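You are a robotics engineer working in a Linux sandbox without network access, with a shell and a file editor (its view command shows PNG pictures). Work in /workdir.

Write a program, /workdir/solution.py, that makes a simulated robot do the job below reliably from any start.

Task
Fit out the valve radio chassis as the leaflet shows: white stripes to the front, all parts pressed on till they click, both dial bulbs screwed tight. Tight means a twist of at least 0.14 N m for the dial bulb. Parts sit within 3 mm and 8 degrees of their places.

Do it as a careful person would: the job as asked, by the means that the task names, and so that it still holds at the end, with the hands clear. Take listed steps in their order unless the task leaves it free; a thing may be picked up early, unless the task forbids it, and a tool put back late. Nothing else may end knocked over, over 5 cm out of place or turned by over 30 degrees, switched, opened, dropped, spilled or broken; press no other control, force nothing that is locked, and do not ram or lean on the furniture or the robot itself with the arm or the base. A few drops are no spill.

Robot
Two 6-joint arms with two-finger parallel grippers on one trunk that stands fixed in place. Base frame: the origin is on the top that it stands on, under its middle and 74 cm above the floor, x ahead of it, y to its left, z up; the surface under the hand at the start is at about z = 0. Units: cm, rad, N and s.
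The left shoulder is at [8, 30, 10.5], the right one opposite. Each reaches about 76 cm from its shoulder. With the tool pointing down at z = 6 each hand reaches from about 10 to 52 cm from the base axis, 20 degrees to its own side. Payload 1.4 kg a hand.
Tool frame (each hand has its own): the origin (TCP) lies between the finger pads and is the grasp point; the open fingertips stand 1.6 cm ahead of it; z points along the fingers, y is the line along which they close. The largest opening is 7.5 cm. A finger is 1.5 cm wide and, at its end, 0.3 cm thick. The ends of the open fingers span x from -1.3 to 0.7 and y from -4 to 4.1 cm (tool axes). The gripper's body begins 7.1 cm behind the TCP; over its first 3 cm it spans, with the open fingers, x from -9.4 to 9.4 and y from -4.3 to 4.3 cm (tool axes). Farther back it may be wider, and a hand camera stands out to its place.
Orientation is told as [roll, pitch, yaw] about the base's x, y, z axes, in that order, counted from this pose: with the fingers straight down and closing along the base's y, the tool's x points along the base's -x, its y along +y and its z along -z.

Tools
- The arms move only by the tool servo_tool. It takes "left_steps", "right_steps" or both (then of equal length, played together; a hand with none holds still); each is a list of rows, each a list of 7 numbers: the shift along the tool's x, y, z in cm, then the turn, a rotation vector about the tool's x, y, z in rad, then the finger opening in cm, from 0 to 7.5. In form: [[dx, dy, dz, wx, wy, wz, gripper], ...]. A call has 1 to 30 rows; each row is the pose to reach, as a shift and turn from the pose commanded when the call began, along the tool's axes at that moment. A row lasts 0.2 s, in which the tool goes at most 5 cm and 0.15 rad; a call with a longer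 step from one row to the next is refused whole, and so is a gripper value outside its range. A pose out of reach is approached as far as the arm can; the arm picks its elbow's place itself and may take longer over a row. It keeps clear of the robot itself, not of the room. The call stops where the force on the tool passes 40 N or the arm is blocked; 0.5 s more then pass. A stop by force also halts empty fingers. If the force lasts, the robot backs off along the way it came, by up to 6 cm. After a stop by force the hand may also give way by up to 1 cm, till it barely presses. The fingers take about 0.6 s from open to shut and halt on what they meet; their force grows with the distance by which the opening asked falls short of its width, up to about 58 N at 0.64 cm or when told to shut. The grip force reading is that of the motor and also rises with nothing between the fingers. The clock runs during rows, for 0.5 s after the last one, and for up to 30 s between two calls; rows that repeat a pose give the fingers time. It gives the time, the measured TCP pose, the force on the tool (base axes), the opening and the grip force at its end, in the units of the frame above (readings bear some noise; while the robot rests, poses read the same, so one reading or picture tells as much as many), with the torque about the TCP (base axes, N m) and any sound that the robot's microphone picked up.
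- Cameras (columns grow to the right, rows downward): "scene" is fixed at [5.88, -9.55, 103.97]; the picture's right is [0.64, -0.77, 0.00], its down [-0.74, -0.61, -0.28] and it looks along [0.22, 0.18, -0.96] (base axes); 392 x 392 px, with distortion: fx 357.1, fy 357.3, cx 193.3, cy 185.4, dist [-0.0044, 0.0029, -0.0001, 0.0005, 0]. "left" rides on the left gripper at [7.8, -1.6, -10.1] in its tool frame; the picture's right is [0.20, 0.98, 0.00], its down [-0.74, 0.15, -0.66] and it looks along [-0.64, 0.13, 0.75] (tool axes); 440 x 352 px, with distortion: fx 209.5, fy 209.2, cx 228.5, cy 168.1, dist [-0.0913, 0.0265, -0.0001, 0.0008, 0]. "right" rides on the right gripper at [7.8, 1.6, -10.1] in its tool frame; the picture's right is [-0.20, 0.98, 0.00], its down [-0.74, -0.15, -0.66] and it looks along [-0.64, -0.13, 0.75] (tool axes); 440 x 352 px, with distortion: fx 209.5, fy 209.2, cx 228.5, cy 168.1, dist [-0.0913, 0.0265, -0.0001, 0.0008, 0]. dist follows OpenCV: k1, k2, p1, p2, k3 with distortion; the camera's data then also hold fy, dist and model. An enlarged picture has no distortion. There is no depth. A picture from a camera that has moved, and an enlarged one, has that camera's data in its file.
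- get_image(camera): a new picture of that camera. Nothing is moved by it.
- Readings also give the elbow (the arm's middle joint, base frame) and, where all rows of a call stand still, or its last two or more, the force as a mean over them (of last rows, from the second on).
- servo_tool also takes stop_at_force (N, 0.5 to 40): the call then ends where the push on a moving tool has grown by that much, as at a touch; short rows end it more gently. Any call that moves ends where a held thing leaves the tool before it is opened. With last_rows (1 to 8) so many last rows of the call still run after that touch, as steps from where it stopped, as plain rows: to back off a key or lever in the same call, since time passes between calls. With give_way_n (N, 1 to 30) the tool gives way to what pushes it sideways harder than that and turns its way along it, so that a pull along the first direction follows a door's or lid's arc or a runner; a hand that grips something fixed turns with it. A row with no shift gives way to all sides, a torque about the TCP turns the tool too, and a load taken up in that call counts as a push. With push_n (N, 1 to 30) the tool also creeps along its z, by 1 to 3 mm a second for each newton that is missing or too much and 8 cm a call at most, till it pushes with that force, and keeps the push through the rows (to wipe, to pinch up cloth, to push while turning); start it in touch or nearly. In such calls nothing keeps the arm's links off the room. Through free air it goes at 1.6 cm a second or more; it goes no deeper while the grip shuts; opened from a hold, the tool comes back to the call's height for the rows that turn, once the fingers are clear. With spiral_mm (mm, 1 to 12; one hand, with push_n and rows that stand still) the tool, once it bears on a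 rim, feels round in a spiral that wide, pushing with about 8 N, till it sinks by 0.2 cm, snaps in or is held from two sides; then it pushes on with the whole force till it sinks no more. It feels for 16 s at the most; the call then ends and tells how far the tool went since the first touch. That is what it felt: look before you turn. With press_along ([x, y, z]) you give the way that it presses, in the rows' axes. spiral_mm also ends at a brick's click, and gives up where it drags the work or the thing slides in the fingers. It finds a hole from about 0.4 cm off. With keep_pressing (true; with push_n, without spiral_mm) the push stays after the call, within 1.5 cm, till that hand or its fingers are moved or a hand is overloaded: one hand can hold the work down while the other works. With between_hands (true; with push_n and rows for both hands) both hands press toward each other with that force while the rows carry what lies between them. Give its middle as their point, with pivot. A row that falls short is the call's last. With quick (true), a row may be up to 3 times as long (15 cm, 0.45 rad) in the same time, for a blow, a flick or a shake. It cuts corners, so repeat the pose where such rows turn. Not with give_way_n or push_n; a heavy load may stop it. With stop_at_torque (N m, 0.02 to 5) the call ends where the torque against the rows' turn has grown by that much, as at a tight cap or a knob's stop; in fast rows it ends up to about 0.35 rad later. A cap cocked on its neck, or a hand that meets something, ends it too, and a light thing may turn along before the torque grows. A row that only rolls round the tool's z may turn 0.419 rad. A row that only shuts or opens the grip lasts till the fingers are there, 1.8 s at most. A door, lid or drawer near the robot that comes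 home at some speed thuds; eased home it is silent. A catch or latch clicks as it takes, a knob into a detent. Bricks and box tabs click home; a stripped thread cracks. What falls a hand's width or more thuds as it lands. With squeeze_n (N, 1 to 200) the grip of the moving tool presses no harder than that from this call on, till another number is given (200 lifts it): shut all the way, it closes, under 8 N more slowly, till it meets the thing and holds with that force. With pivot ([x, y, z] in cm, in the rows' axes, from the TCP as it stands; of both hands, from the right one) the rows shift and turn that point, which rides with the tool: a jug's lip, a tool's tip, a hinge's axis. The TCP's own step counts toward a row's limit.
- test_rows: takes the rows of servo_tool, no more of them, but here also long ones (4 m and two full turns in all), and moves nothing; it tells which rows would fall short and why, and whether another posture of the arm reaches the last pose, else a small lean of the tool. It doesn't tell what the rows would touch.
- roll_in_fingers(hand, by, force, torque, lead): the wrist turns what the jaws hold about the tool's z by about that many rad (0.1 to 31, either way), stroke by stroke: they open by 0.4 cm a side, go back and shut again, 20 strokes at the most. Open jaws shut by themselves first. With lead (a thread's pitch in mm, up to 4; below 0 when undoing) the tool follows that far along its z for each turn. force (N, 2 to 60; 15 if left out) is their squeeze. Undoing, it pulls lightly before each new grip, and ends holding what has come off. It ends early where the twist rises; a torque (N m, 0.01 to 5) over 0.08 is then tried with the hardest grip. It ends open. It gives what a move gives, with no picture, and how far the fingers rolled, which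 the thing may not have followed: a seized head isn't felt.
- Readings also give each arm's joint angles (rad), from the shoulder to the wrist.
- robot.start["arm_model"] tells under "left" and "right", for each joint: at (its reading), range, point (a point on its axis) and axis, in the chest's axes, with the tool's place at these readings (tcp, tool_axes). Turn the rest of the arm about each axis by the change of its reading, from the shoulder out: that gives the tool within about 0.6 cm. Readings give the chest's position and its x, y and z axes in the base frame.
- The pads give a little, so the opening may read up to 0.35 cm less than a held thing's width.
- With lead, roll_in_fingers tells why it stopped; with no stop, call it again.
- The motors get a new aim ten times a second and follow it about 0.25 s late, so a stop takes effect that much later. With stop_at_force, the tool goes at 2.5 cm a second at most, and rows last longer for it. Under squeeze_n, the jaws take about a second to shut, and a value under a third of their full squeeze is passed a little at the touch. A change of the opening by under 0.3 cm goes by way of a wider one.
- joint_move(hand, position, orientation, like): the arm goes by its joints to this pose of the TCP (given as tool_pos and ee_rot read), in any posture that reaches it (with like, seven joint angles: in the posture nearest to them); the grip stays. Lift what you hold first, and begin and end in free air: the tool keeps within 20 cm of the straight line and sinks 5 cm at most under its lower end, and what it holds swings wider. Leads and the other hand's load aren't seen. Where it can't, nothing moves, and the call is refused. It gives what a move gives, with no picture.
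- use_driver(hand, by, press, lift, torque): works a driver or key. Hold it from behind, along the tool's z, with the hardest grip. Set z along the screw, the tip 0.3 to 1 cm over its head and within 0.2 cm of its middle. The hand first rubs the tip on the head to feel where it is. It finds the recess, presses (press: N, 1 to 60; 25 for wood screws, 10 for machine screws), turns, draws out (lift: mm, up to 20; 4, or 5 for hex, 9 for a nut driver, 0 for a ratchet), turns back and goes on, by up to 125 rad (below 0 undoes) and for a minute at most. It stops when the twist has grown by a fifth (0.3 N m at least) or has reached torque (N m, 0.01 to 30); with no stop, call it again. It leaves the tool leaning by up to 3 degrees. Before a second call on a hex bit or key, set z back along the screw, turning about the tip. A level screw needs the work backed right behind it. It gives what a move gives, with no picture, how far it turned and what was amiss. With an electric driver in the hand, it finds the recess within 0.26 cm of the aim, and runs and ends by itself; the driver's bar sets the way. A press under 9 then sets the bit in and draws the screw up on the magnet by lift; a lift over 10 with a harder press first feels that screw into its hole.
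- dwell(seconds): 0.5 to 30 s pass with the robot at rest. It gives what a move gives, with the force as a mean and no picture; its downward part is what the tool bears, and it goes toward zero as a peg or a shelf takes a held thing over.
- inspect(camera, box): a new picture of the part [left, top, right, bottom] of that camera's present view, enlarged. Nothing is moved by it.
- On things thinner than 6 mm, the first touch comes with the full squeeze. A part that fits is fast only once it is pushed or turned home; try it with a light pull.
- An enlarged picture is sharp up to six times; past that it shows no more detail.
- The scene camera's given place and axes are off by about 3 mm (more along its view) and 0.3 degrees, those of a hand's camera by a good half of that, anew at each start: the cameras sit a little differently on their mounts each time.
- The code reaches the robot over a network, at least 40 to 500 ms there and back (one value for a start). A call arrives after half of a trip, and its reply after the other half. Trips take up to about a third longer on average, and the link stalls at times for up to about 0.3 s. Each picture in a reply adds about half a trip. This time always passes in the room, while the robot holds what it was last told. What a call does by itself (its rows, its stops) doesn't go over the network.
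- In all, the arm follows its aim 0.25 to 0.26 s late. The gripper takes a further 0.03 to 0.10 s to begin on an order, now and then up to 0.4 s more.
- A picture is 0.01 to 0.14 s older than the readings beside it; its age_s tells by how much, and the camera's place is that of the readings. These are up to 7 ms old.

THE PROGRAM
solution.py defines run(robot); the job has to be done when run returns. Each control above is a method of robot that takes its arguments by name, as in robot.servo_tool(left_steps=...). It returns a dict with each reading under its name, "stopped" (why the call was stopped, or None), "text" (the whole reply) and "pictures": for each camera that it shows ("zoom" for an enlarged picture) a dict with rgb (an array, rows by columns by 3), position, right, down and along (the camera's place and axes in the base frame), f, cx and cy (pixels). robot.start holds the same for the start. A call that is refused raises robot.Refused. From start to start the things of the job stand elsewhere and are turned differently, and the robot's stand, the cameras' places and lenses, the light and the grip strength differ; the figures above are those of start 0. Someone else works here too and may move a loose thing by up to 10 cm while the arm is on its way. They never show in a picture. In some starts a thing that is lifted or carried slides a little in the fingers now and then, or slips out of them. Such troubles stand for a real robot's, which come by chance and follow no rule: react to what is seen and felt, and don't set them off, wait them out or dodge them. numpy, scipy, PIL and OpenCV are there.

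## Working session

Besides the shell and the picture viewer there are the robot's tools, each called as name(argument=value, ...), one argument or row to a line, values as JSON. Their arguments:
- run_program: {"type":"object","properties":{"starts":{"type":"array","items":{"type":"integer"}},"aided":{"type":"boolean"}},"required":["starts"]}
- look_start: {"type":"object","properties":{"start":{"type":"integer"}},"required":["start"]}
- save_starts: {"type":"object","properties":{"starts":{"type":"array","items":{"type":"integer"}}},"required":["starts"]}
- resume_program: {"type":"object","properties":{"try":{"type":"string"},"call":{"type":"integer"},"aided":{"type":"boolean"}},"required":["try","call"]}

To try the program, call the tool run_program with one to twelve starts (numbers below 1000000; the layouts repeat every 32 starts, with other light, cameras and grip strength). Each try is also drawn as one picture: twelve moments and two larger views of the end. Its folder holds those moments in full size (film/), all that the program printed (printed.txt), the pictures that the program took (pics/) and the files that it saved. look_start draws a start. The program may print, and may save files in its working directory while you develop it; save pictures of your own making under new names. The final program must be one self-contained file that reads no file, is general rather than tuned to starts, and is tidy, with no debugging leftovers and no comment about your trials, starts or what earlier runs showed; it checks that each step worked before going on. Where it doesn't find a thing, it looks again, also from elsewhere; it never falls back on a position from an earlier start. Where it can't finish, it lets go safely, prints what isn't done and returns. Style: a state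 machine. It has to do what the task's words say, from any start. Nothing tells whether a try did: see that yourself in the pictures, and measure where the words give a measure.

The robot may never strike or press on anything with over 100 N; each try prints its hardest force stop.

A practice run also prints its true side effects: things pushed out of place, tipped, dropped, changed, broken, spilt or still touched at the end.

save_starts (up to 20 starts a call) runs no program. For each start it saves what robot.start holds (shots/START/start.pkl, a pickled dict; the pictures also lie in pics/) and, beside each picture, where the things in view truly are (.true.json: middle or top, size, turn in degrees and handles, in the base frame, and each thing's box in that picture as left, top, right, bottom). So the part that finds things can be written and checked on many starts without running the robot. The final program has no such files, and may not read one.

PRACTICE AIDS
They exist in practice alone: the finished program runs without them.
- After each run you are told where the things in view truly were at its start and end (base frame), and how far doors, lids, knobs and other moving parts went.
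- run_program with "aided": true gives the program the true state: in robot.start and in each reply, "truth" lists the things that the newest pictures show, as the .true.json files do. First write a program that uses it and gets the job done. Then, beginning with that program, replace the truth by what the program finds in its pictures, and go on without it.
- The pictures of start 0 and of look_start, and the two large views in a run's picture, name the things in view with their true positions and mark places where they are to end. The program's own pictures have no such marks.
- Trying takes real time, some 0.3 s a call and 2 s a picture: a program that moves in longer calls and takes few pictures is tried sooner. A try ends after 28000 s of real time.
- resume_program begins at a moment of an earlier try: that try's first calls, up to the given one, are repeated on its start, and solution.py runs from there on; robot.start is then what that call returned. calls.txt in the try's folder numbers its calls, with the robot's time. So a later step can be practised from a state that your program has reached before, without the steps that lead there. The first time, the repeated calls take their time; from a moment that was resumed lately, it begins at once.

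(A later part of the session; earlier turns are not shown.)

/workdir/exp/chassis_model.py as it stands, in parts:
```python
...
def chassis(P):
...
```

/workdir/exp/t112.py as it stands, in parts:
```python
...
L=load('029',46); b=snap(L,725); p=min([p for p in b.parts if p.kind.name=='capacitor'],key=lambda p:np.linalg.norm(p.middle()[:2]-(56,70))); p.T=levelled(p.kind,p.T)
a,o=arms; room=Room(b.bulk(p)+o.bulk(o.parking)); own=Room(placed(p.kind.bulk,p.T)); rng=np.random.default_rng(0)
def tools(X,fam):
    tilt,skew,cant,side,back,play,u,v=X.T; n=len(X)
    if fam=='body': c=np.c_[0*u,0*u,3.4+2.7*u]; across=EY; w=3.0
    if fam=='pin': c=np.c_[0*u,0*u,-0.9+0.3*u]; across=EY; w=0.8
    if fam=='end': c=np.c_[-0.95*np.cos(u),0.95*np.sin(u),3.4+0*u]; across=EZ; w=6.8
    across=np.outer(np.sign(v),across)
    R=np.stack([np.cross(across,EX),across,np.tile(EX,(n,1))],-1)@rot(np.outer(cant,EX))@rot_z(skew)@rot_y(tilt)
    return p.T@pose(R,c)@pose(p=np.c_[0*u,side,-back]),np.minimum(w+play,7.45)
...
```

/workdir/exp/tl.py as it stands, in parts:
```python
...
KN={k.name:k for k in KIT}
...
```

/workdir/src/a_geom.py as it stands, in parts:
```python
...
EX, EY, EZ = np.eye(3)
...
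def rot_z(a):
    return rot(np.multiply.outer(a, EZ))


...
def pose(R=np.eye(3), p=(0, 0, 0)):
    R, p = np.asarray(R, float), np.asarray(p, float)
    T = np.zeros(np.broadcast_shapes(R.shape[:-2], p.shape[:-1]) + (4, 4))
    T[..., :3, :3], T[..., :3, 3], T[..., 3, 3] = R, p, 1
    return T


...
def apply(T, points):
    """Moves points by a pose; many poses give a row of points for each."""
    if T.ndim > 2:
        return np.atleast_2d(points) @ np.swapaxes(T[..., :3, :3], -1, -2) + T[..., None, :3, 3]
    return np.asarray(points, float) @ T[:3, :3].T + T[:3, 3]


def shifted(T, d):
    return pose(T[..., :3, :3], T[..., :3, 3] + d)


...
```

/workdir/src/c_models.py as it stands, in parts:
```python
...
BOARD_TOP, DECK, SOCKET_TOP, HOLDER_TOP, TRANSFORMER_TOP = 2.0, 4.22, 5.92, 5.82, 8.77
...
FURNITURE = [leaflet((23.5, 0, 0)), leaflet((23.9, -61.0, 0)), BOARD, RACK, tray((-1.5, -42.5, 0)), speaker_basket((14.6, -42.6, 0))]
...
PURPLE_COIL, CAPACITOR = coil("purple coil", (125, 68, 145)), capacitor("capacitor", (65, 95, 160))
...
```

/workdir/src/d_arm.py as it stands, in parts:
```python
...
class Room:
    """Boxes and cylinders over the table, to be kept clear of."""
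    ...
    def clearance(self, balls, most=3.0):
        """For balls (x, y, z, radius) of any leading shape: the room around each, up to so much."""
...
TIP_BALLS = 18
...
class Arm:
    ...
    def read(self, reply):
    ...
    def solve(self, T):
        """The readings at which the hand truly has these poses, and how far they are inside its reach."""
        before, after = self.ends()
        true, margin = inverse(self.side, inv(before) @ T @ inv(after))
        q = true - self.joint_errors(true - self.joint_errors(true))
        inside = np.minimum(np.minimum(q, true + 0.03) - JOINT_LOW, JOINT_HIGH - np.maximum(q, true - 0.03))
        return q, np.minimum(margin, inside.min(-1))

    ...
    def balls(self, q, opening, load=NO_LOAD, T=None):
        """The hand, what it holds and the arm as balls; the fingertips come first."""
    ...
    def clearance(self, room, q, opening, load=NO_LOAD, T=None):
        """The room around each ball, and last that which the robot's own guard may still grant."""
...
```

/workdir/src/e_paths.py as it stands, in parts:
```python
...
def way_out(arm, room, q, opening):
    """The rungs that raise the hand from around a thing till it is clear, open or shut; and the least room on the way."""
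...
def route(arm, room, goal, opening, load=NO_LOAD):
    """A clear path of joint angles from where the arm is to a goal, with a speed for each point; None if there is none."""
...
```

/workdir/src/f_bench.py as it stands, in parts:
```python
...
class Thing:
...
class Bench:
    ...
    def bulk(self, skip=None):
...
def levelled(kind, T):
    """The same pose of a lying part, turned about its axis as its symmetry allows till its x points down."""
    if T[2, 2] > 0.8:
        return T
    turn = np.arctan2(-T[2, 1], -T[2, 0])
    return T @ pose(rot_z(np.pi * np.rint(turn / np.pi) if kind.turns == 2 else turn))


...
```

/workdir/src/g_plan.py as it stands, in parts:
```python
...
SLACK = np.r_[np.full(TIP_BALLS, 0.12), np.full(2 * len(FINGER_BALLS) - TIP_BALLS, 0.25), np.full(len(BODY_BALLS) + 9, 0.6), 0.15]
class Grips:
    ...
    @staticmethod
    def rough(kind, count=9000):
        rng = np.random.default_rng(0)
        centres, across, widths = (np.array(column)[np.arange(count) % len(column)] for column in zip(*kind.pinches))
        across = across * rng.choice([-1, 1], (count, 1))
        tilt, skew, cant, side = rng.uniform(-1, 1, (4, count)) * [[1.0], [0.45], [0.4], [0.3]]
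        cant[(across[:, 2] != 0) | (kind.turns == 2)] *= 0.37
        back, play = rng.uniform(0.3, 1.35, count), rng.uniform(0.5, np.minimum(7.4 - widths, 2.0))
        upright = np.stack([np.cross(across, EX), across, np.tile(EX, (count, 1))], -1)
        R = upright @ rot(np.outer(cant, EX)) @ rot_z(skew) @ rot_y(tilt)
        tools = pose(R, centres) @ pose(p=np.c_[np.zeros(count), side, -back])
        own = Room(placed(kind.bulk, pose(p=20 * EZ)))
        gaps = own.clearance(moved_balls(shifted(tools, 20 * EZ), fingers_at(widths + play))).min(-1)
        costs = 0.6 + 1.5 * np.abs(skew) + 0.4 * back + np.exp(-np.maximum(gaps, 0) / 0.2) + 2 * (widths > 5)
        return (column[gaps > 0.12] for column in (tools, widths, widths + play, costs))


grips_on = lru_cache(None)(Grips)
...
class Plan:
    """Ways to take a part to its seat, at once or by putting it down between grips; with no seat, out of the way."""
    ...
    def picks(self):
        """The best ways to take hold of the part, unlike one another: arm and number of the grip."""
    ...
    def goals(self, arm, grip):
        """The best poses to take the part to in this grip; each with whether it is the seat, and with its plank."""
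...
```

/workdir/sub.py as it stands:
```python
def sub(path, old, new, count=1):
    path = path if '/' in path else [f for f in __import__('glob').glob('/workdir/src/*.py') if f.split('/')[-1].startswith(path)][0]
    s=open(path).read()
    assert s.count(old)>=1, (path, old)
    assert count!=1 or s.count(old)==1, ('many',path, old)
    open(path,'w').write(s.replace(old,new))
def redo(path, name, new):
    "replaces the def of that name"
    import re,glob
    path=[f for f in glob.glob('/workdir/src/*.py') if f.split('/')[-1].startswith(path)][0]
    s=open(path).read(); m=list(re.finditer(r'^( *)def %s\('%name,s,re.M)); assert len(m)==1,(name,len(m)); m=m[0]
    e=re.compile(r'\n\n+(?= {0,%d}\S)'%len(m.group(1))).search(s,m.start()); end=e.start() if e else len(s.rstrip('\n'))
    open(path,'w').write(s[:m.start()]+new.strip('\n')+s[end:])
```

```bash
cd /workdir && grep -n "chassis\|goal True" runs/032_start46/out.txt | grep -v "not seen\|search" | head -3; ./lg 032 46 1147 1160 | head; cat > exp/b46.py <<'EOF'
exec(open('/workdir/exp/tl.py').read())
import re
np.set_printoptions(precision=2,suppress=True,linewidth=200)
for a in arms: a.barred_on=lambda p:None
def bench46():
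    b=Bench(); b.surveyed=True; b.chassis=pose(p=(27.2,41.7,0)); k=0
    for l in open('/workdir/runs/032_start46/out.txt'):
        m=re.match(r' +found (.*?) \[(.*?)\] \[(.*?)\]',l)
        if m:
            P=np.array(m[2].split(),float)+(1.25,-1.05,0); yaw,t=np.radians(np.array(m[3].split(),float))
            if k<6: b.furniture.append(Thing(FURNITURE[k],pose(rot_z(yaw),P))); k+=1
            elif t<.5: b.parts.append(Thing(KN[m[1]],pose(rot_z(yaw),P)))
    T=pose(rot_z(np.radians(-46)))@CAPACITOR.lying; p=Thing(CAPACITOR,shifted(T,np.array([56.9,69.6,0])-apply(T,2.65*EZ)*(1,1,0))); b.parts.append(p)
    return b,p
EOF
cat > exp/t129.py <<'EOF'
exec(open('/workdir/exp/b46.py').read())
b,p=bench46(); print(p.T[:3,3])
s=open('/workdir/exp/t112.py').read(); s=s[s.index('a,o=arms'):s.index('print()')].replace('in():',"in(('body',.45,.4),('body',.45,.6),('body',.45,.8),('body',.7,.8),('pin',.45,1.0),('end',.45,.3)):")
exec(s)
EOF
python exp/t129.py
```

```text
77:    goal True None [18.55 52.36  6.  ] [60.07  0.  ] q [1.09 0.09 1.8  1.14 0.02 0.02]
152:    goal True None [18.57 33.16  6.  ] [90.07  0.  ] q [ 0.39 -0.45  2.22  1.24  0.03 -0.4 ]
230:    goal True None [18.55 47.66  4.8 ] [120.07   0.  ] q [ 1.1  -0.08  2.01  1.09  0.03 -0.48]
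CHECK t1147 c666 v87
INSPECT t1147 c666 v87 capacitor
 best 0.49 n293 s0.5 view 89
 best 0.48 n231 s0.7 view 89
 sight_thing 0.48 n293 s0.6 view 89
 thing capacitor True [53.54 72.72 1.57] [132.49 90.75]
 plan capacitor cost inf direct 0 504
APPROACH t1150 c670 v89
 ## Mishap('no way to take hold of the capacitor')
RECOVER t1150 c670 v89
[55.06 71.51  1.5 ]
body 0.45 0.4 -0.83 [ 0.01 -0.32  0.01 -0.08  1.    0.85 -0.97  0.43] q [ 0.63  1.33  0.24  1.59 -0.01  1.1 ] m -0.25 own -0.05 body6 z [-0.02 -0.   -1.  ]
body 0.45 0.6 0.04 [-0.21  0.28 -0.57  0.27  1.33  1.07 -1.    0.81] q [0.67 1.11 0.65 0.86 0.15 1.76] m 0.04 own 0.05 f19 z [ 0.48  0.19 -0.86]
body 0.45 0.8 0.06 [-0.27  0.43 -0.6   0.13  1.35  1.01 -1.    0.64] q [0.68 1.09 0.69 0.86 0.2  1.93] m 0.09 own 0.06 f2 z [ 0.49  0.14 -0.86]
body 0.7 0.8 0.06 [-0.24  0.32 -0.58  0.25  1.33  1.04 -1.    0.83] q [0.68 1.11 0.65 0.87 0.18 1.82] m 0.05 own 0.06 f0 z [ 0.49  0.16 -0.85]
pin 0.45 1.0 0.04 [-0.17  0.16 -0.58  0.3   1.35  1.99 -0.63  1.  ] q [0.69 1.06 0.76 0.75 0.13 1.66] m 0.19 own 0.04 body0 z [ 0.49  0.24 -0.84]
end 0.45 0.3 0.13 [-0.8  -0.43  0.3   0.3   1.33  1.2  -0.16 -0.94] q [ 0.65  1.08  0.67  0.68 -0.16 -0.61] m 0.07 own 0.13 cam0 z [ 0.41  0.51 -0.75]
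```

```bash
cd /workdir && cat > tmp/e118.py <<'EOF'
from sub import *
sub('g', "def rough(kind, count=9000):", "def rough(kind, count=15000):")
sub('g', """        cant[(across[:, 2] != 0) | (kind.turns == 2)] *= 0.37
        back, play = rng.uniform(0.3, 1.35, count), rng.uniform(0.5, np.minimum(7.4 - widths, 2.0))
""", """        back, play = rng.uniform(0.3, 1.35, count), rng.uniform(0.5, np.minimum(7.4 - widths, 2.0))
        # Some come steeply from one side with the very fingertips, for a round part at the end of the arm's reach.
        flat = (across[:, 2] != 0) | (kind.turns == 2)
        steep = ~flat & (rng.random(count) < 0.4)
        cant = np.where(steep, 0.5 * np.sign(cant) + 0.6 * cant, np.where(flat, 0.37, 1) * cant)
        tilt, back = np.where(steep, [0.4 * tilt, 0.87 + 0.35 * back], [tilt, back])
""")
sub('g', "+ 2 * (widths > 5)\n", "+ 2 * (widths > 5) + 3 * steep\n")
EOF
PYTHONPATH=. python tmp/e118.py; cat > exp/t130.py <<'EOF'
exec(open('/workdir/exp/b46.py').read())
for d in ((0,0),(.5,.5),(-.7,-.7),(1,1)):
    b,p=bench46(); p.T=levelled(p.kind,shifted(p.T,(*d,0))); seat=b.chassis@pose(p=(7.2,7.2,SOCKET_TOP)); t=time.process_time()
    rooms={a:Room(b.bulk(p)+o.bulk(o.parking)) for a,o in(arms,arms[::-1])}; full={a:Room(b.bulk()+o.bulk(o.parking)) for a,o in(arms,arms[::-1])}
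    pl=Plan(p,seat,b,rooms); G=pl.grips; print(d,'cost',pl.cost,len(pl.starts.cost),len(G.tools),'%.1fs'%(time.process_time()-t))
    for (a,g),_ in zip(pl.picks(),range(4)):
        q=a.solve(p.T@G.tools[g])[0]; rungs,room=way_out(a,full[a],q,G.openings[g]); a.joints=a.parking.copy()
        c=a.clearance(rooms[a],q,G.openings[g]); goal=pl.goals(a,g)[0]
        print('   ',g,q,'room %.2f'%room,len(rungs),rungs[:,2],'gap %.2f'%c.min(),NAMES[c.argmin()],'open %.1f'%G.openings[g],route(a,full[a],rungs[-1],7.5) is not None,goal[0][:3,3],goal[0][2,2].round(1))
EOF
python exp/t130.py
```

```text
(0, 0) cost 22.545738205524664 1 11856 0.6s
    11812 [0.69 1.11 0.66 0.84 0.31 1.73] room -0.24 4 [0.66 0.74 0.67 0.71] gap -0.04 f0 open 3.7 True [ 7.32 45.58  1.5 ] 0.0
(0.5, 0.5) cost inf 0 11856 0.1s
(-0.7, -0.7) cost inf 0 11856 0.1s
(1, 1) cost inf 0 11856 0.1s
```

```bash
cd /workdir && cat > exp/t131.py <<'EOF'
exec(open('/workdir/exp/b46.py').read())
import collections
for d in ((0,0),(-.7,-.7),(-2,-2)):
    b,p=bench46(); p.T=levelled(p.kind,shifted(p.T,(*d,0))); a,o=arms; room=Room(b.bulk(p)+o.bulk(o.parking)); G=grips_on(p.kind)
    T=p.T@G.tools; q,m=a.solve(T); m2=a.solve(shifted(T,1.9*EZ))[1]; g=a.clearance(room,q,G.openings,T=T)-SLACK
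    tip=g[:,:TIP_BALLS+12].min(1)>-.25
    print(d,(m>.025).sum(),(m2>.025).sum(),((m>.025)&tip).sum(),((m2>.025)&tip).sum(),collections.Counter(NAMES[i] if x>-.25 else NAMES[i]+'!' for i,x in zip(g[(m>.025)&tip].argmin(1),g[(m>.025)&tip].min(1))))
    k=np.flatnonzero((m>.025)&tip)
    for i in k[np.argsort(-g[k].min(1))[:6]]: print('   ',q[i],'m %.2f %.2f'%(m[i],m2[i]),NAMES[g[i].argmin()],'%.2f'%g[i].min(),a.balls(q[i],G.openings[i])[min(g[i].argmin(),len(NAMES)-2)])
EOF
python exp/t131.py
```

```text
(0, 0) 1777 1633 129 99 Counter({'cam0!': 78, 'body8!': 26, 'f19!': 11, 'body10!': 4, 'body7!': 4, 'body9!': 3, 'cam1!': 2, 'f0': 1})
    [0.69 1.11 0.66 0.84 0.31 1.73] m 0.17 0.07 f0 -0.16 [55.09 69.34  0.16  0.2 ]
    [ 0.76  1.18  0.55  0.81  0.15 -1.26] m 0.06 -0.10 body8 -0.47 [47.23 72.85  8.18  1.6 ]
    [0.67 1.13 0.61 0.92 0.19 1.93] m 0.12 -0.02 f19 -0.71 [57.2  62.48 10.25  1.4 ]
    [0.68 1.17 0.53 0.88 0.28 1.47] m 0.04 -0.21 cam1 -1.30 [46.32 72.06  9.49  1.3 ]
    [0.82 1.14 0.68 0.68 0.74 1.2 ] m 0.19 0.11 cam0 -1.47 [42.08 75.32  2.07  2.2 ]
    [0.64 0.98 0.97 0.56 0.2  1.7 ] m 0.36 0.36 f19 -1.48 [58.1  61.44 10.69  1.4 ]
(-0.7, -0.7) 2034 1913 184 151 Counter({'cam0!': 107, 'body8!': 39, 'f19!': 24, 'body9!': 4, 'body10!': 3, 'cam1!': 3, 'body7!': 3, 'cam2!': 1})
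    [0.67 1.05 0.77 0.84 0.19 1.93] m 0.13 0.13 f19 -0.32 [56.5  61.78 10.25  1.4 ]
    [0.68 1.03 0.81 0.77 0.31 1.73] m 0.32 0.25 cam1 -0.68 [46.18 72.48 10.19  1.3 ]
    [0.65 1.12 0.63 0.93 0.19 1.88] m 0.14 0.01 f19 -1.06 [57.57 61.46 10.6   1.4 ]
    [0.64 1.12 0.62 0.91 0.17 1.68] m 0.13 -0.01 f19 -1.13 [58.61 62.43 11.27  1.4 ]
    [0.67 1.14 0.57 0.93 0.25 1.59] m 0.08 -0.08 cam0 -1.17 [44.55 74.25  9.08  2.2 ]
    [0.63 1.09 0.68 0.88 0.08 1.72] m 0.19 0.09 f19 -1.27 [58.14 62.28 10.46  1.4 ]
(-2, -2) 2335 2276 189 179 Counter({'cam0!': 96, 'body8!': 23, 'body7!': 21, 'f19!': 18, 'cam1!': 11, 'body10!': 7, 'cam2!': 4, 'body5!': 4, 'body9!': 2, 'body6!': 2, 'f2': 1})
    [0.66 0.93 0.99 0.74 0.18 1.92] m 0.13 0.13 f2 -0.23 [52.27 67.56  0.09  0.2 ]
    [0.65 0.98 0.89 0.81 0.19 1.88] m 0.18 0.18 cam0 -0.41 [45.48 74.08 10.9   2.2 ]
    [0.63 0.96 0.93 0.77 0.08 1.72] m 0.34 0.34 cam0 -0.77 [43.71 72.74 11.22  2.2 ]
    [ 0.6   1.1   0.63  0.88 -0.03  1.06] m 0.14 0.01 cam0 -0.94 [41.54 67.31  9.2   2.2 ]
    [0.6  0.92 1.03 0.66 0.03 1.7 ] m 0.36 0.36 f19 -0.98 [57.16 59.71 10.01  1.4 ]
    [ 0.7   1.14  0.57  0.94  0.09 -1.31] m 0.08 -0.09 body8 -1.09 [47.29 69.5   8.99  1.6 ]
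```

```bash
cd /workdir && sed -i 's/ t=time.process_time()$/ t=time.process_time(); b.parts.remove(min(b.parts,key=lambda t:np.linalg.norm(t.T[:2,3]-(44,70.5))))/' exp/t130.py && python exp/t130.py
```

```text
(0, 0) cost 20.60428885528083 7 11856 0.8s
    7329 [ 0.79  1.12  0.69  0.78  0.16 -1.67] room 0.03 4 [0.69 0.76 0.69 0.73] gap -0.00 f2 open 4.4 True [ 3.74 66.77  1.5 ] 0.0
    5456 [0.68 1.11 0.64 0.79 0.29 1.34] room 0.10 4 [0.64 0.72 0.65 0.69] gap -0.01 f0 open 4.0 True [ 7.32 45.58  1.5 ] 0.0
    6177 [0.67 0.98 0.94 0.55 0.19 1.37] room -0.20 4 [0.94 0.91 0.86 0.8 ] gap -0.05 f0 open 3.5 True [ 5.66 44.63  1.5 ] 0.0
    11306 [ 0.78  1.11  0.71  0.77  0.19 -1.72] room -0.20 4 [0.71 0.77 0.71 0.75] gap 0.09 f2 open 3.7 True [ 9.7 61.9  1.5] 0.0
(0.5, 0.5) cost 21.79490226529066 3 11856 0.5s
    6177 [0.67 1.03 0.86 0.59 0.19 1.37] room -0.20 4 [0.86 0.83 0.86 0.8 ] gap -0.05 f0 open 3.5 True [ 5.66 44.63  1.5 ] 0.0
    7242 [0.7  1.07 0.75 0.66 0.34 1.33] room -0.08 4 [0.75 0.81 0.76 0.79] gap -0.04 f0 open 4.0 True [ 5.66 44.63  1.5 ] 0.0
    7881 [ 0.77  1.04  0.89  0.61  0.16 -1.9 ] room 0.14 4 [0.89 0.86 0.82 0.85] gap -0.12 f2 open 4.6 True [ 9.7 61.9  1.5] 0.0
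(-0.7, -0.7) cost 19.296074811544177 16 11856 0.6s
    10350 [0.65 1.05 0.76 0.77 0.13 1.43] room -0.14 4 [0.76 0.82 0.76 0.79] gap 0.08 f0 open 3.7 True [ 6.55 45.    1.5 ] 0.0
    11306 [ 0.78  1.04  0.85  0.7   0.19 -1.72] room -0.13 4 [0.85 0.82 0.85 0.79] gap 0.09 f2 open 3.7 True [ 9.7 61.9  1.5] 0.0
    11218 [0.67 1.09 0.67 0.83 0.31 1.5 ] room -0.18 4 [0.67 0.74 0.67 0.71] gap 0.08 f0 open 4.1 True [ 7.32 45.58  1.5 ] 0.0
    7329 [ 0.79  1.04  0.83  0.71  0.16 -1.67] room 0.10 4 [0.83 0.8  0.84 0.86] gap -0.00 f2 open 4.4 True [ 3.74 66.77  1.5 ] 0.0
(1, 1) cost 22.89930639455183 2 11856 0.5s
    7881 [ 0.77  1.09  0.8   0.65  0.16 -1.9 ] room 0.08 4 [0.8  0.86 0.81 0.84] gap -0.12 f2 open 4.6 True [ 9.7 61.9  1.5] 0.0
    7242 [0.7  1.14 0.63 0.72 0.34 1.33] room -0.08 4 [0.63 0.71 0.64 0.69] gap -0.04 f0 open 4.0 True [ 5.66 44.63  1.5 ] 0.0
```

```bash
cd /workdir && wc -l src/*.py && cat src/h_job.py
```

```text
   145 src/a_geom.py
   417 src/b_vision.py
   313 src/c_models.py
   401 src/d_arm.py
   115 src/e_paths.py
   297 src/f_bench.py
   202 src/g_plan.py
   702 src/h_job.py
  2592 total


# ---------------------------------------------------------------- the job
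class State(Enum):
    (FIND_CHASSIS, CALIBRATE, SURVEY, SEARCH, CHOOSE, INSPECT, PLAN, APPROACH, GRIP, CARRY, SET_DOWN, INSERT, PRESS, RELEASE,
     SCREW, CHECK, RECOVER, PUT_BY, REVIEW, FINISH, DONE) = range(21)


MOST_TRIES, MOST_MISHAPS, AWKWARD = 12, 60, 12
BULB_PINCH, BULB_SQUEEZE, BULB_TIGHT = 1.1, 45, 0.15


class Task:
    """One place on the chassis that has to be filled."""

    def __init__(self, kind, place):
        self.kind, self.place, self.tries, self.presses, self.part = kind, place, 0, 0, None
        self.tight = self.done = False


def upward(points):
    return np.c_[points, np.tile(EZ, (len(points), 1))]


class Fitter:
    """The state machine. Each state is the method of its name, and returns the state that comes next."""

    def __init__(self, robot):
        self.robot, self.bench = robot, Bench()
        self.arms = [Arm(robot, side) for side in ("left", "right")]
        self.tasks = [Task(kind, place) for step in STEPS for kind, place in step]
        self.arm, self.views, self.mishaps, self.lost_at = self.arms[0], [], 0, None
        self.task = self.part = self.course = self.grip_number = self.origin = None
        self.hold = self.first_hold = self.held_width = None
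        self.goal = self.plank = self.posture = None
        self.setbacks = 0
        self.seated = self.in_the_way = self.reviewed = False

    def run(self):
        state = State.FIND_CHASSIS
        while state is not State.DONE:
            try:
                state = getattr(self, state.name.lower())()
            except (Mishap, self.robot.Refused) as mishap:
                print(f"{state.name.lower()}: {mishap}")
                self.mishaps += 1
                state = State.DONE if state is State.FINISH else State.RECOVER if self.mishaps < MOST_MISHAPS + 5 else State.FINISH
        for task in self.tasks:
            if not task.done:
                print(f"Not done: the {task.kind.name} at {task.place[:2]} on the chassis.")

    # getting about
    def other(self, arm):
        return self.arms[arm is self.arms[0]]

    def room(self, arm, skip=None):
        other = self.other(arm)
        return Room(self.bench.bulk(skip) + other.bulk(other.parking))

    def plan_for(self, part, seat):
        return Plan(part, seat, self.bench, {arm: self.room(arm, part) for arm in self.arms})

    def travel(self, arm, goal, room, load=NO_LOAD):
        """Moves an arm along a clear way; tells whether there was one."""
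        way = route(arm, room, goal, arm.width, load)
        if way is not None:
            self.arm = arm
            arm.follow(*way)
            if not arm.aim_known or np.abs(arm.aim - arm.joints).max() > 0.028:
                arm.renew_aim()
        return way is not None

    def park(self, arm):
        other = self.other(arm)
        return arm.parked() or self.travel(arm, arm.parking, Room(self.bench.bulk() + other.bulk(other.joints)))

    def go(self, arm, goal):
        return self.park(self.other(arm)) and self.travel(arm, goal, self.room(arm))

    def look_out(self, arms, spots, needs, near, skip=None):
        """Takes a camera to where it best shows the spots that need looking at. Tells how well it shows each."""
        offers, solids = [], self.bench.solids(skip)
        for arm in arms:
            ease = arm.novelty * (1 if self.other(arm).parked() else 0.6)
            ease = ease / (1 + 0.1 * np.linalg.norm((arm.lookouts - arm.joints) * JOINT_COSTS, axis=1))
            worth = np.concatenate([arm.sight(q, spots, near) @ needs for q in np.array_split(arm.lookouts, 1 + len(spots) // 80)])
            best = np.argsort(-worth * ease)[:300]
            best = best[arm.clearance(self.room(arm), arm.lookouts[best], 7.5).min(1) > 1.6][:10 + 1500 // len(spots)]
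            eyes = (arm.hand(arm.lookouts[best]) @ CAMERA_MOUNT[arm.side])[:, :3, 3]
            for k, eye, seen in zip(best, eyes, arm.sight(arm.lookouts[best], spots, near)):
                seen[seen > 0] *= ~solids.hide(eye, spots[seen > 0, :3] + 0.2 * spots[seen > 0, 3:6])
                offers.append((seen @ needs * ease[k], arm, arm.lookouts[k], seen))
        for _, arm, q, seen in sorted(offers, key=lambda offer: -offer[0])[:6]:
            arm.novelty *= 1 - 0.8 * kinship(arm.lookouts, q, 0.7)
            if self.go(arm, q):
                return seen
        raise Mishap("no way to a place to look from")

    def come_down(self, q, opening):
        """Lowers the open hand around a thing, and stops if it lands on something."""
        arm = self.arm
        rungs = way_out(arm, self.room(arm), q, opening)[0][::-1]
        arm.follow(rungs[:1], 0.4, opening, rest=1)
        arm.settle(arm.hand(rungs[0]), within=0.15, tries=2)
        if arm.miss(rungs[0], arm.hand()[:3, 3])[0] > 0.8:
            raise Mishap("the hand doesn't get over the thing")
        halts = sorted({0, *range(max(len(rungs) - 4, 0), len(rungs))})
        for first, last in zip(halts, halts[1:]):
            arm.glide(dense(rungs[first:last + 1], 0.018), 0.22)
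            if arm.hand()[2, 3] > arm.hand(rungs[last])[2, 3] + 0.9:
                raise Mishap("the hand met something on its way down")
        arm.settle(arm.hand(q), tries=3)
        if arm.hand()[2, 3] > arm.hand(q)[2, 3] + 0.4:
            raise Mishap("the hand doesn't get all the way down")

    def rise(self, count):
        """Raises the hand by a few rungs, if the robot lets it."""
        rungs = ladder(self.arm, self.arm.joints, np.zeros(3))[:count + 1]
        if self.arm.barred_on(rungs) is None:
            self.arm.follow(rungs, 0.2)

    def let_go(self, opening):
        """Opens the hand a little, raises it clear and opens it wide."""
        arm = self.arm
        arm.follow([arm.joints], 0.2)
        arm.grip(opening)
        self.hold = None
        rungs = way_out(arm, self.room(arm), arm.joints, opening)[0]
        if arm.barred_on(rungs) is None:
            arm.glide(dense(rungs, 0.01), 0.22)
        elif not self.park(arm):
            raise Mishap("the hand can't be raised")
        arm.grip(7.5)
        if not arm.aim_known:
            arm.renew_aim()

    # seeing
    def take_in(self, shape, fit, T, view, blockers, own=np.zeros((6, 6))):
        """Shares out between a thing's pose and the hand's what a picture shows them to be off. Gives the thing's pose."""
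        arm = self.arm
        if fit.surprise > 3:
            arm.distrust(min(0.01 * fit.surprise ** 2, 0.5))
        fit = fit_shape(shape, fit.T, [view], arm.uncertainty(T[:3, 3]) + own, (3, 2), blockers, T)
        T = arm.learn(fit, T, own)
        arm.aimed(view)
        return T

    def blockers(self, skip=None, chassis=True):
        if self.hold is not None:
            self.part.T = self.arm.hand() @ self.hold
        return self.bench.solids(skip, chassis)

    def sight_chassis(self, view, reach=40):
        """Learns from the chassis in a picture where the hand truly is; tells whether it was seen."""
        T, blockers = self.bench.chassis, self.blockers(chassis=False)
        fit = search_shape(CHASSIS, [T], view, 3 * self.arm.uncertainty(T[:3, 3]), reach, blockers, T)
        fit.surprise *= np.sqrt(3)
        seen = fit.score > 0.3 and fit.count > 100 and fit.surprise < 30 * fit.score - 5
        if seen:
            self.take_in(CHASSIS, fit, T, view, blockers)
        return seen

    def follow_chassis(self):
        """Looks whether the chassis has been moved, and with it what is fitted; tells whether it was seen."""
        view, old = self.arm.look(), self.bench.chassis
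        if self.sight_chassis(view, 50):
            return True
        guesses = [old @ pose(rot_z(turn), place) for place in grid(-10, 10, -10, 10, 5) for turn in (-0.2, -0.07, 0.07, 0.2)]
        own, blockers = spread((9, 9, 0.01), (0.001, 0.001, 0.3)), self.part.kind.shape.solids.at(self.part.T)
        fit = search_shape(CHASSIS, guesses, view, own + self.arm.uncertainty(old[:3, 3]), 35, blockers, level=DECK, tries=8)
        if fit.score > 0.3 and fit.merit() > 3.7 and fit.count > 60:
            self.bench.chassis = self.take_in(CHASSIS, fit, old, view, blockers, own)
            for part in self.bench.parts:
                part.T = self.bench.chassis @ inv(old) @ part.T if part.fitted else part.T
        return self.bench.chassis is not old

    def sight_thing(self, thing, view, own, reach, guess=None, least=0.0):
        """Finds a part or a plank near where it is thought to be, or near a guess; tells whether it was seen."""
        shape, blockers = thing.kind.shape, self.blockers(thing)
        prior = 2 * self.arm.uncertainty(thing.T[:3, 3]) + own
        pixels = min(reach * view.focal[0] / np.linalg.norm(thing.T[:3, 3] - view.camera[:3, 3]), 90)
        guesses = at_depths(thing.T if guess is None else guess, view)
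        fit = search_shape(shape, guesses, view, prior, pixels, blockers, thing.T, tries=5, count=300)
        seen = fit.score > max(least, 0.22) and fit.count > 40 and fit.surprise < 7
        if seen:
            self.bench.shift(thing, self.take_in(shape, fit, thing.T, view, blockers, own))
        return seen

    def sight_resting(self, view, former, score):
        """Settles the pose of a part just found with such a score. It keeps its former height if the picture bears that out."""
        part, found = self.part, self.part.T
        rise, ray = part.middle()[2] - apply(former, part.kind.middle)[2], unit(part.middle() - view.camera[:3, 3])
        if abs(rise) < 1.2 and abs(abs(found[2, 2]) - abs(former[2, 2])) < 0.12:
            part.T = shifted(found, -rise * ray / min(ray[2], -0.5))
            if self.sight_thing(part, view, resting(part.T, 1.0), 0.3, found, 0.88 * score):
                return True
            part.T = found
        return self.sight_thing(part, view, resting(found, 1.0), 0.3)

    def follow_planks(self, view):
        """Looks whether the planks in a picture have shifted."""
        own = spread((4, 4, 0.02), (0.002, 0.002, 0.15))
        for plank in (thing for thing in self.bench.furniture if thing.kind.top):
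            shape, old, blockers, doubt = plank.kind.shape, plank.T, self.blockers(plank), self.arm.uncertainty(plank.T[:3, 3])
            stay = fit_shape(shape, old, [view], doubt + 0.01 * own, (8, 5, 3, 2), blockers, count=250)
            if stay.count > 40 and stay.score < 0.35:
                reach = min(7 * view.focal[0] / np.linalg.norm(old[:3, 3] - view.camera[:3, 3]), 70)
                guesses = old @ pose(rot_z(0.07 * np.arange(-4, 5)))
                fit = search_shape(shape, guesses, view, doubt + own, reach, blockers, old, BOARD_TOP, 4, 250)
                if fit.score > max(0.46, stay.score + 0.2) and fit.merit() > 5:
                    self.bench.shift(plank, self.take_in(shape, fit, old, view, blockers, own))

    def refresh(self, view, point):
        """Corrects the places of the loose things about a point."""
        for thing in self.bench.things(self.part):
            if not thing.fitted and Room(placed(thing.kind.bulk, shifted(thing.T, 30 * EZ))).clearance(np.r_[point + 30 * EZ, 0], 12) < 11:
                prior = spread((0.6, 0.6, 0.02), (0.002, 0.002, 0.01 if thing in self.bench.furniture or thing.upright() else 0.1))
                fit = fit_shape(thing.kind.shape, thing.T, [view], prior, (9, 6, 4, 3, 2), self.blockers(thing), count=200)
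                if fit.score > 0.25 and fit.count > 40:
                    self.bench.shift(thing, fit.T, self.part)

    def sight_load(self, view):
        """Sees how the part sits in the fingers, which may not be as it did."""
        kind, hand, blockers = self.part.kind, self.arm.hand(), self.blockers(self.part)
        T = hand @ self.first_hold
        about = lever(T[:3, 3] - hand[:3, 3])
        firm = about @ spread((0.15, 0.15, 0.15), (0.015, 0.03, 0.015), hand[:3, :3]) @ about.T + spread(0, (0, 0, 0.04), T[:3, :3])
        fit = fit_shape(kind.shape, hand @ self.hold, [view], firm, (10, 6, 4, 3, 2), blockers, T, 300)
        if fit.score < 0.3 or fit.surprise > 3.5:
            guesses = [hand @ pose(rot_y(turn)) @ self.hold for turn in (0, -0.15, 0.15, -0.3, 0.3, -0.5, 0.5)]
            guesses += list(at_depths(guesses[0], view)[1:])
            slid = search_shape(kind.shape, guesses, view, 25 * firm, 60, blockers, T, tries=6, count=300)
            if slid.score > max(fit.score + 0.05, 0.2):
                fit, self.first_hold = slid, inv(hand) @ slid.T
        if fit.score > 0.15:
            self.hold = inv(hand) @ fit.T

    def sight_goal(self):
        """Looks at the held part and at where it is to go."""
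        arm, kind = self.arm, self.part.kind
        if not self.holding():
            raise Mishap(f"the {kind.name} has slipped out")
        points = np.vstack([apply(arm.hand() @ self.hold, [(0, 0, -kind.tail), (0, 0, min(kind.top, 4))]), self.target()[:3, 3]])
        view = arm.look(points, 3.8 if self.seated else 6.5)
        if self.plank:
            seen = self.sight_thing(self.plank, view, spread((0.4, 0.4, 0.02), (0.002, 0.002, 0.015)), 1.5)
        elif self.seated:
            seen = self.sight_chassis(view) or self.follow_chassis()
        else:
            seen = self.target()[2, 3] < DECK or self.sight_chassis(view) or self.sight_chassis(arm.look())
        self.sight_load(arm.aimed(view))
        if kind in BLOCKS and self.setbacks < 2 and pins_side(arm.hand() @ self.hold, view, self.blockers(self.part)) < 0:
            self.hold, self.first_hold, self.origin = (T @ BLOCK_FLIP for T in (self.hold, self.first_hold, self.origin))
            self.setbacks = 2
            raise Mishap(f"the {kind.name} is held the wrong way round")
        return seen

    def shown(self, arm, postures, part):
        """What share of a part its neighbours leave in the camera's sight from each posture."""
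        points, solids = apply(part.T, part.kind.shape.spots[:, :3]), self.bench.solids(part)
        points[:, 2] = np.maximum(points[:, 2], part.middle()[2])
        return np.array([1 - solids.hide(eye, points).mean() for eye in (arm.hand(postures) @ CAMERA_MOUNT[arm.side])[:, :3, 3]])

    def forget_part(self, near):
        """The part is not where it was thought to be."""
        self.bench.parts.remove(self.part)
        if self.part.handled:
            self.bench.dropped.add(self.part.kind)
        self.part, self.hold, self.lost_at = None, None, near
        return State.SEARCH

    # moving what is held
    def holding(self):
        return self.hold is not None and abs(self.arm.width - self.held_width) < 0.8

    def seat(self):
        return self.bench.chassis @ pose(p=self.task.place)

    def entered(self):
        """Whether the part stands in its seat the right way round, home or not."""
< truncated lines 291-401 >
..., 24)
            view = self.arm.look()
            self.sight_chassis(view)
            self.follow_planks(view)
            seek_parts([view], bench, anywhere=True)
        else:
            bench.mistakes = []
        self.lost_at = None
        return State.CHOOSE

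    def choose(self):
        uncovered = [task.place[:2] for task in self.tasks if not task.done and task.kind is not CAN]
        for task in self.tasks:
            if not task.done and task.tries < MOST_TRIES and not (task.kind is CAN and task.place[:2] in uncovered):
                break
        else:
            return State.REVIEW
        if self.mishaps >= MOST_MISHAPS:
            return State.FINISH
        if task is not self.task:
            for arm in self.arms:
                arm.novelty[:], arm.troubles = 1, []
        self.task, self.part, self.in_the_way = task, task.part, False
        task.tries += 1
        if task.part:
            return State.SCREW
        loose = [part for part in self.bench.parts if part.kind is task.kind and not part.fitted]
        if not loose:
            task.tries += 3
            return State.SEARCH
        self.part = min(loose, key=lambda part: np.linalg.norm(part.middle() - self.seat()[:3, 3]) + 30 * part.snags - 50 * part.handled)
        return State.INSPECT

    def inspect(self):
        part, kind = self.part, self.part.kind
        spots = upward(part.ends() + kind.radius * EZ)
        if kind.stripe is not None and part.upright():
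            turned = part.T @ TURNS[::2]
            spots = np.c_[apply(turned, kind.stripe[1, :3])[:, 0], turned[:, :3, :3] @ kind.stripe[1, 3:]]
        needs, part.stripe_seen = np.ones(len(spots)), False
        for _ in range(6):
            if part.misses >= 2:
                self.bench.mistakes.append((kind, part.middle()))
                return self.forget_part(part.middle())
            needs *= 1 - 0.9 * np.minimum(2 * self.look_out(self.arms, spots, needs, 20, part), 1)
            arm, wide = self.arm, self.arm.look()
            self.sight_chassis(wide)
            self.follow_planks(wide)
            view, blockers = arm.look(part.ends(), kind.radius + 2.5), self.blockers(part)
            fit = locate(part, view, self.bench, arm.uncertainty(part.T[:3, 3]))
            if fit.score < 0.2:
                part.misses += 1
                continue
            former, part.T = part.T, levelled(kind, fit.T)
            if kind in BLOCKS:
                side = pins_side(part.T, view, blockers)
                part.T = part.T @ BLOCK_FLIP if side < 0 else part.T
                if not side and not (part.upright() and part.T[2, 3] > BOARD_TOP - 0.5):
                    part.misses += 0.5
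                    continue
            turn = stripe_turn(part, view, blockers) if kind.stripe is not None and part.upright() else None
            if turn is not None:
                part.T, part.stripe_seen = part.T @ pose(rot_z(turn)), True
            if self.sight_resting(view, former, fit.score):
                self.refresh(arm.aimed(wide), part.middle())
                if kind.stripe is None or part.stripe_seen or not part.upright():
                    break
        return State.PLAN

    def plan(self):
        part, seat, parts = self.part, None if self.in_the_way else self.seat(), self.bench.parts
        self.course = self.plan_for(part, seat)
        if self.course.cost > AWKWARD and not self.in_the_way:
            gaps = {other: np.linalg.norm(other.middle() - [part.middle(), seat[:3, 3]], axis=1).min() for other in parts}
            near = [other for other in sorted(parts, key=gaps.get) if other is not part and not other.fitted and gaps[other] < 14]
            for other in near[:3]:
                parts.remove(other)
                eased = self.plan_for(part, seat).cost < self.course.cost - 4
                parts.append(other)
                if eased and self.plan_for(other, None).cost < AWKWARD:
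                    self.part, self.in_the_way = other, True
                    return State.INSPECT
        return State.APPROACH

    def approach(self):
        part, grips = self.part, self.course.grips
        for arm, number in self.course.picks():
            q = arm.solve(part.T @ grips.tools[number])[0]
            rungs, room = way_out(arm, self.room(arm), q, grips.openings[number])
            rungs = ladder(arm, q, np.zeros(3))[len(rungs) - 1:][:5]
            shown = self.shown(arm, rungs, part)
            goals = (arm.solve(T @ grips.tools[number])[0] for T, _, _ in self.course.goals(arm, number)[:3])
            if room > -0.15 and shown.max() > 0.4 and self.park(self.other(arm)) and arm.allowed(q) and any(map(arm.allowed, goals)):
                if self.go(arm, rungs[np.argmax(shown - 0.08 * np.arange(len(rungs)))]):
                    break
            arm.troubles.append(q)
        else:
            self.task.tries += 0.5
            if self.course.cost < np.inf and self.task.tries < MOST_TRIES:
                return State.PLAN
            raise Mishap(f"no way to take hold of the {part.kind.name}")
        self.grip_number, self.posture = number, q
        view = arm.look(part.ends(), part.kind.radius + 2.0)
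        if not self.sight_thing(part, view, resting(part.T, 0.2), 2.0) or arm.solve(part.T @ grips.tools[number])[1] < -0.01:
            arm.troubles.append(q)
            return State.CHOOSE
        return State.GRIP

    def grip(self):
        arm, part, grips, number = self.arm, self.part, self.course.grips, self.grip_number
        self.come_down(arm.solve(part.T @ grips.tools[number])[0], grips.openings[number])
        low, lift = arm.hand(), part.kind.lift + 0.2
        arm.grip(0.0)
        self.origin, self.held_width = part.T, arm.width
        part.misses = part.misses + 1 if arm.width < 0.3 else 0
        if abs(arm.width + 0.12 - grips.widths[number]) > (0.45 if number < len(grips.exact) else 1.5):
            raise Mishap(f"the fingers don't have the {part.kind.name} as they should")
        # A part that went in without a click is pressed once more before it is drawn out again.
        once_more = self.task.presses % 2 and not self.in_the_way and self.entered()
        if once_more:
            turn = difference(part.T, self.seat())[5]
            self.seated, self.plank, self.goal = True, None, pose(rot_z(turn), self.task.place)
        else:
            arm.glide(arm.solve(shifted(low, np.outer(np.linspace(0, lift, 6), EZ)))[0], 0.15, rest=1)
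            if arm.hand()[2, 3] - low[2, 3] < 0.45:
                raise Mishap(f"the {part.kind.name} doesn't come up")
        hold = inv(low) @ part.T
        self.hold = self.first_hold = shifted(hold, -apply(hold, grips.pinches[number])[1] * EY)
        self.setbacks, arm.snapped, part.handled = 0, False, True
        return State.PRESS if once_more else State.CARRY

    def carry(self):
        arm, kind = self.arm, self.part.kind
        room, load = self.room(arm, self.part), moved_balls(self.hold, kind.balls)
        goals = self.course.goals(arm, self.grip_number) if self.setbacks < 2 and self.task.tries < MOST_TRIES else []
        back = [(self.origin, False, self.bench.plank_under(kind, self.origin))]
        for T, self.seated, self.plank in chain(goals, back, self.course.refuges(arm, self.grip_number)):
            self.goal = inv(self.base()) @ T
            heights = (kind.rise if self.seated else kind.tail) + np.array([1.2, 0.8, 0.4])
            q, margins = arm.solve(shifted(T, np.outer(np.r_[heights, 0], EZ)) @ inv(self.hold))
            above, self.posture = q[np.argmax(margins > min(0.01, margins[2] - 1e-6))], q[-1]
            if margins[2:].min() > -0.005 and arm.allowed(q[-1]) and self.travel(arm, above, room, load):
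                return State.INSERT if self.seated or self.plank else State.SET_DOWN
            arm.troubles.append(self.posture)
        raise Mishap(f"no way to carry the {kind.name}")

    def set_down(self):
        if not self.plank:
            if not self.sight_goal() and self.setbacks < 2:
                raise Mishap(f"the place for the {self.part.kind.name} doesn't show")
            self.align(0.5)
        for depth in (0.3, 0.7, 1.1, 1.5, 1.9):
            self.lower(-depth, 0.06)
            if self.height() > 0.3 - depth:
                break
        return State.RELEASE

    def insert(self):
        arm, kind = self.arm, self.part.kind
        rise, entry = (kind.rise, kind.entry) if self.seated else (kind.tail, kind.tail)
        if not self.sight_goal():
            raise Mishap(f"the place for the {kind.name} doesn't show")
        if rise > entry + 1:
            self.align(rise + 0.3)
            self.sight_goal()
            self.align(rise + 0.3)
        for radius in (0.18, 0.35, 0.5):
            self.align(entry + 0.25)
            self.sight_goal()
            self.align(entry + 0.25)
            self.lower(entry - 0.65, 0.04, 1.5)
            caught = entry - (0.16 if kind is BULB else 0.3)
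            if self.height() > caught or kind is BULB:
                self.stir(entry - 0.65, radius)
            if self.height() < caught or arm.snapped:
                return State.PRESS if self.seated and kind is not BULB else State.RELEASE if self.seated else State.SET_DOWN
        raise Mishap(f"the {kind.name} doesn't go in")

    def press(self):
        arm = self.arm
        self.task.presses += 1
        for push in np.arange(4, self.part.kind.push + 1, 4):
            if not arm.snapped:
                q = arm.solve(self.target(max(self.height() - 0.4, -0.2)) @ inv(self.hold))[0]
                arm.follow([q + arm.give(q, self.target()[:3, 3], push)], 0.2, rest=2)
        return State.RELEASE

    def release(self):
        part = self.part
        part.T = self.target(max(self.height(), 0) if self.seated and not self.arm.snapped else 0)
        if self.seated and part.kind is BULB:
            self.task.part, part.fitted = part, True
        elif self.seated and self.arm.snapped and self.height() < 0.4:
            self.task.done = part.fitted = True
        self.let_go(self.held_width + FINGER_PLAY)
        return State.CHECK if self.seated and part.kind is not BULB else State.CHOOSE

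    def screw(self):
        seat = self.seat()
        for arm, tools in self.strokes(seat[:3, 3] + BULB_PINCH * EZ)[:8]:
            self.posture, end = arm.solve(tools[[0, -1]])[0]
            if self.park(self.other(arm)) and arm.allowed(self.posture) and arm.allowed(end):
                if self.go(arm, way_out(arm, self.room(arm), self.posture, 2.6)[0][-1]):
                    break
        else:
            raise Mishap("no room to turn the dial bulb")
        view = arm.look(self.part.ends(), 4.5)
        self.sight_chassis(view)
        if not self.sits(view, 0.7):
            self.task.part, self.task.tight, self.part.fitted = None, False, False
            return State.CHOOSE
        self.come_down(arm.solve(tools[0])[0], 2.6)
        task, twists = self.task, [0.05]
        for _ in range(int(260 / len(tools)) + 4):
            arm.grip(0.0, BULB_SQUEEZE)
            if not 1.1 < arm.width < 1.52:
                raise Mishap("the fingers don't have the dial bulb as they should")
            # Should the fingers slide off during a stroke, the next one is a short one that tests the twist.
            was_tight, task.tight = task.tight, True
            stroke = tools[:10] if was_tight else tools
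            arm.glide(arm.solve(stroke)[0], 0.95, 2.0, seat[:3, 3], rest=1)
            task.tight = arm.twist > np.median(twists) + BULB_TIGHT
            if was_tight and task.tight:
                task.done, self.part.T = True, shifted(seat, -0.2 * EZ)
                self.let_go(2.6)
                return State.CHOOSE
            if task.tight:
                arm.follow([arm.joints], 0.2)
            else:
                twists.append(arm.twist)
            arm.grip(2.6)
            arm.glide(arm.solve(stroke[::-1])[0], 1.0)
            arm.settle(tools[0], within=0.1, tries=2)
        raise Mishap("the dial bulb doesn't get tight")

    def sits(self, view, within):
        """Whether a picture shows the part on its seat, no higher than so much."""
        part, seat = self.part, self.seat()
        fit = fit_shape(part.kind.shape, part.T, [view], spread((0.05, 0.05, 0.3), 0.03), (8, 5, 3, 2), self.blockers(part), count=300)
        return fit.score > 0.15 and fit.T[2, 3] - seat[2, 3] < within

    def check(self):
        if not self.task.done:
            view = self.arm.look(self.part.ends(), 4.5)
            self.sight_chassis(view)
            self.task.done = self.part.fitted = bool(self.arm.snapped and self.sits(view, 0.3))
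        if not self.task.done:
            self.arm.troubles.append(self.posture)
        return State.CHOOSE

    def recover(self):
        arm = self.arm
        if not self.bench.surveyed:
            self.bench.furniture = []
            return State.FIND_CHASSIS
        if self.posture is not None:
            arm.troubles.append(self.posture)
        if self.part is not None:
            self.part.snags += 1
        arm.play([arm.aim] * 2)
        if self.holding():
            self.setbacks += 1
            if self.seated and arm.snapped:
                return State.RELEASE
            if self.setbacks > 4:
                return State.PUT_BY
            self.rise(2)
            return State.CARRY
        dropped = self.hold is not None
        if arm.opening < 7.4:
            self.let_go(max(arm.width + 0.6, min(self.held_width or 0, 4)))
        elif not arm.aim_known:
            self.rise(3)
            arm.renew_aim()
        if dropped:
            return self.forget_part(arm.hand()[:3, 3])
        return State.CHOOSE

    def put_by(self):
        """Lowers a part that can't be carried anywhere onto what is under it."""
        arm = self.arm
        for _ in range(40):
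            lower = shifted(arm.hand(), -0.8 * EZ)
            arm.glide(arm.solve(blend(arm.hand(), lower, np.linspace(0, 1, 3)))[0], 0.1, rest=1)
            if arm.hand()[2, 3] > lower[2, 3] + 0.5:
                break
        self.part.T = arm.hand() @ self.hold
        self.bench.dropped.add(self.part.kind)
        self.let_go(self.held_width + FINGER_PLAY)
        return State.CHOOSE

    def review(self):
        """Gives what is left undone another go, now that the bench is emptier."""
        if self.reviewed:
            return State.FINISH
        self.reviewed, self.task = True, None
        for task in self.tasks:
            task.tries = MOST_TRIES // 2
        return State.CHOOSE

    def finish(self):
        if self.holding():
            self.put_by()
        elif self.arm.opening < 7.4:
            self.let_go(max(self.arm.width + 0.6, 2.6))
        for arm in sorted(self.arms, key=lambda arm: arm is not self.arm):
            self.park(arm)
        return State.DONE


def run(robot):
    Fitter(robot).run()
```

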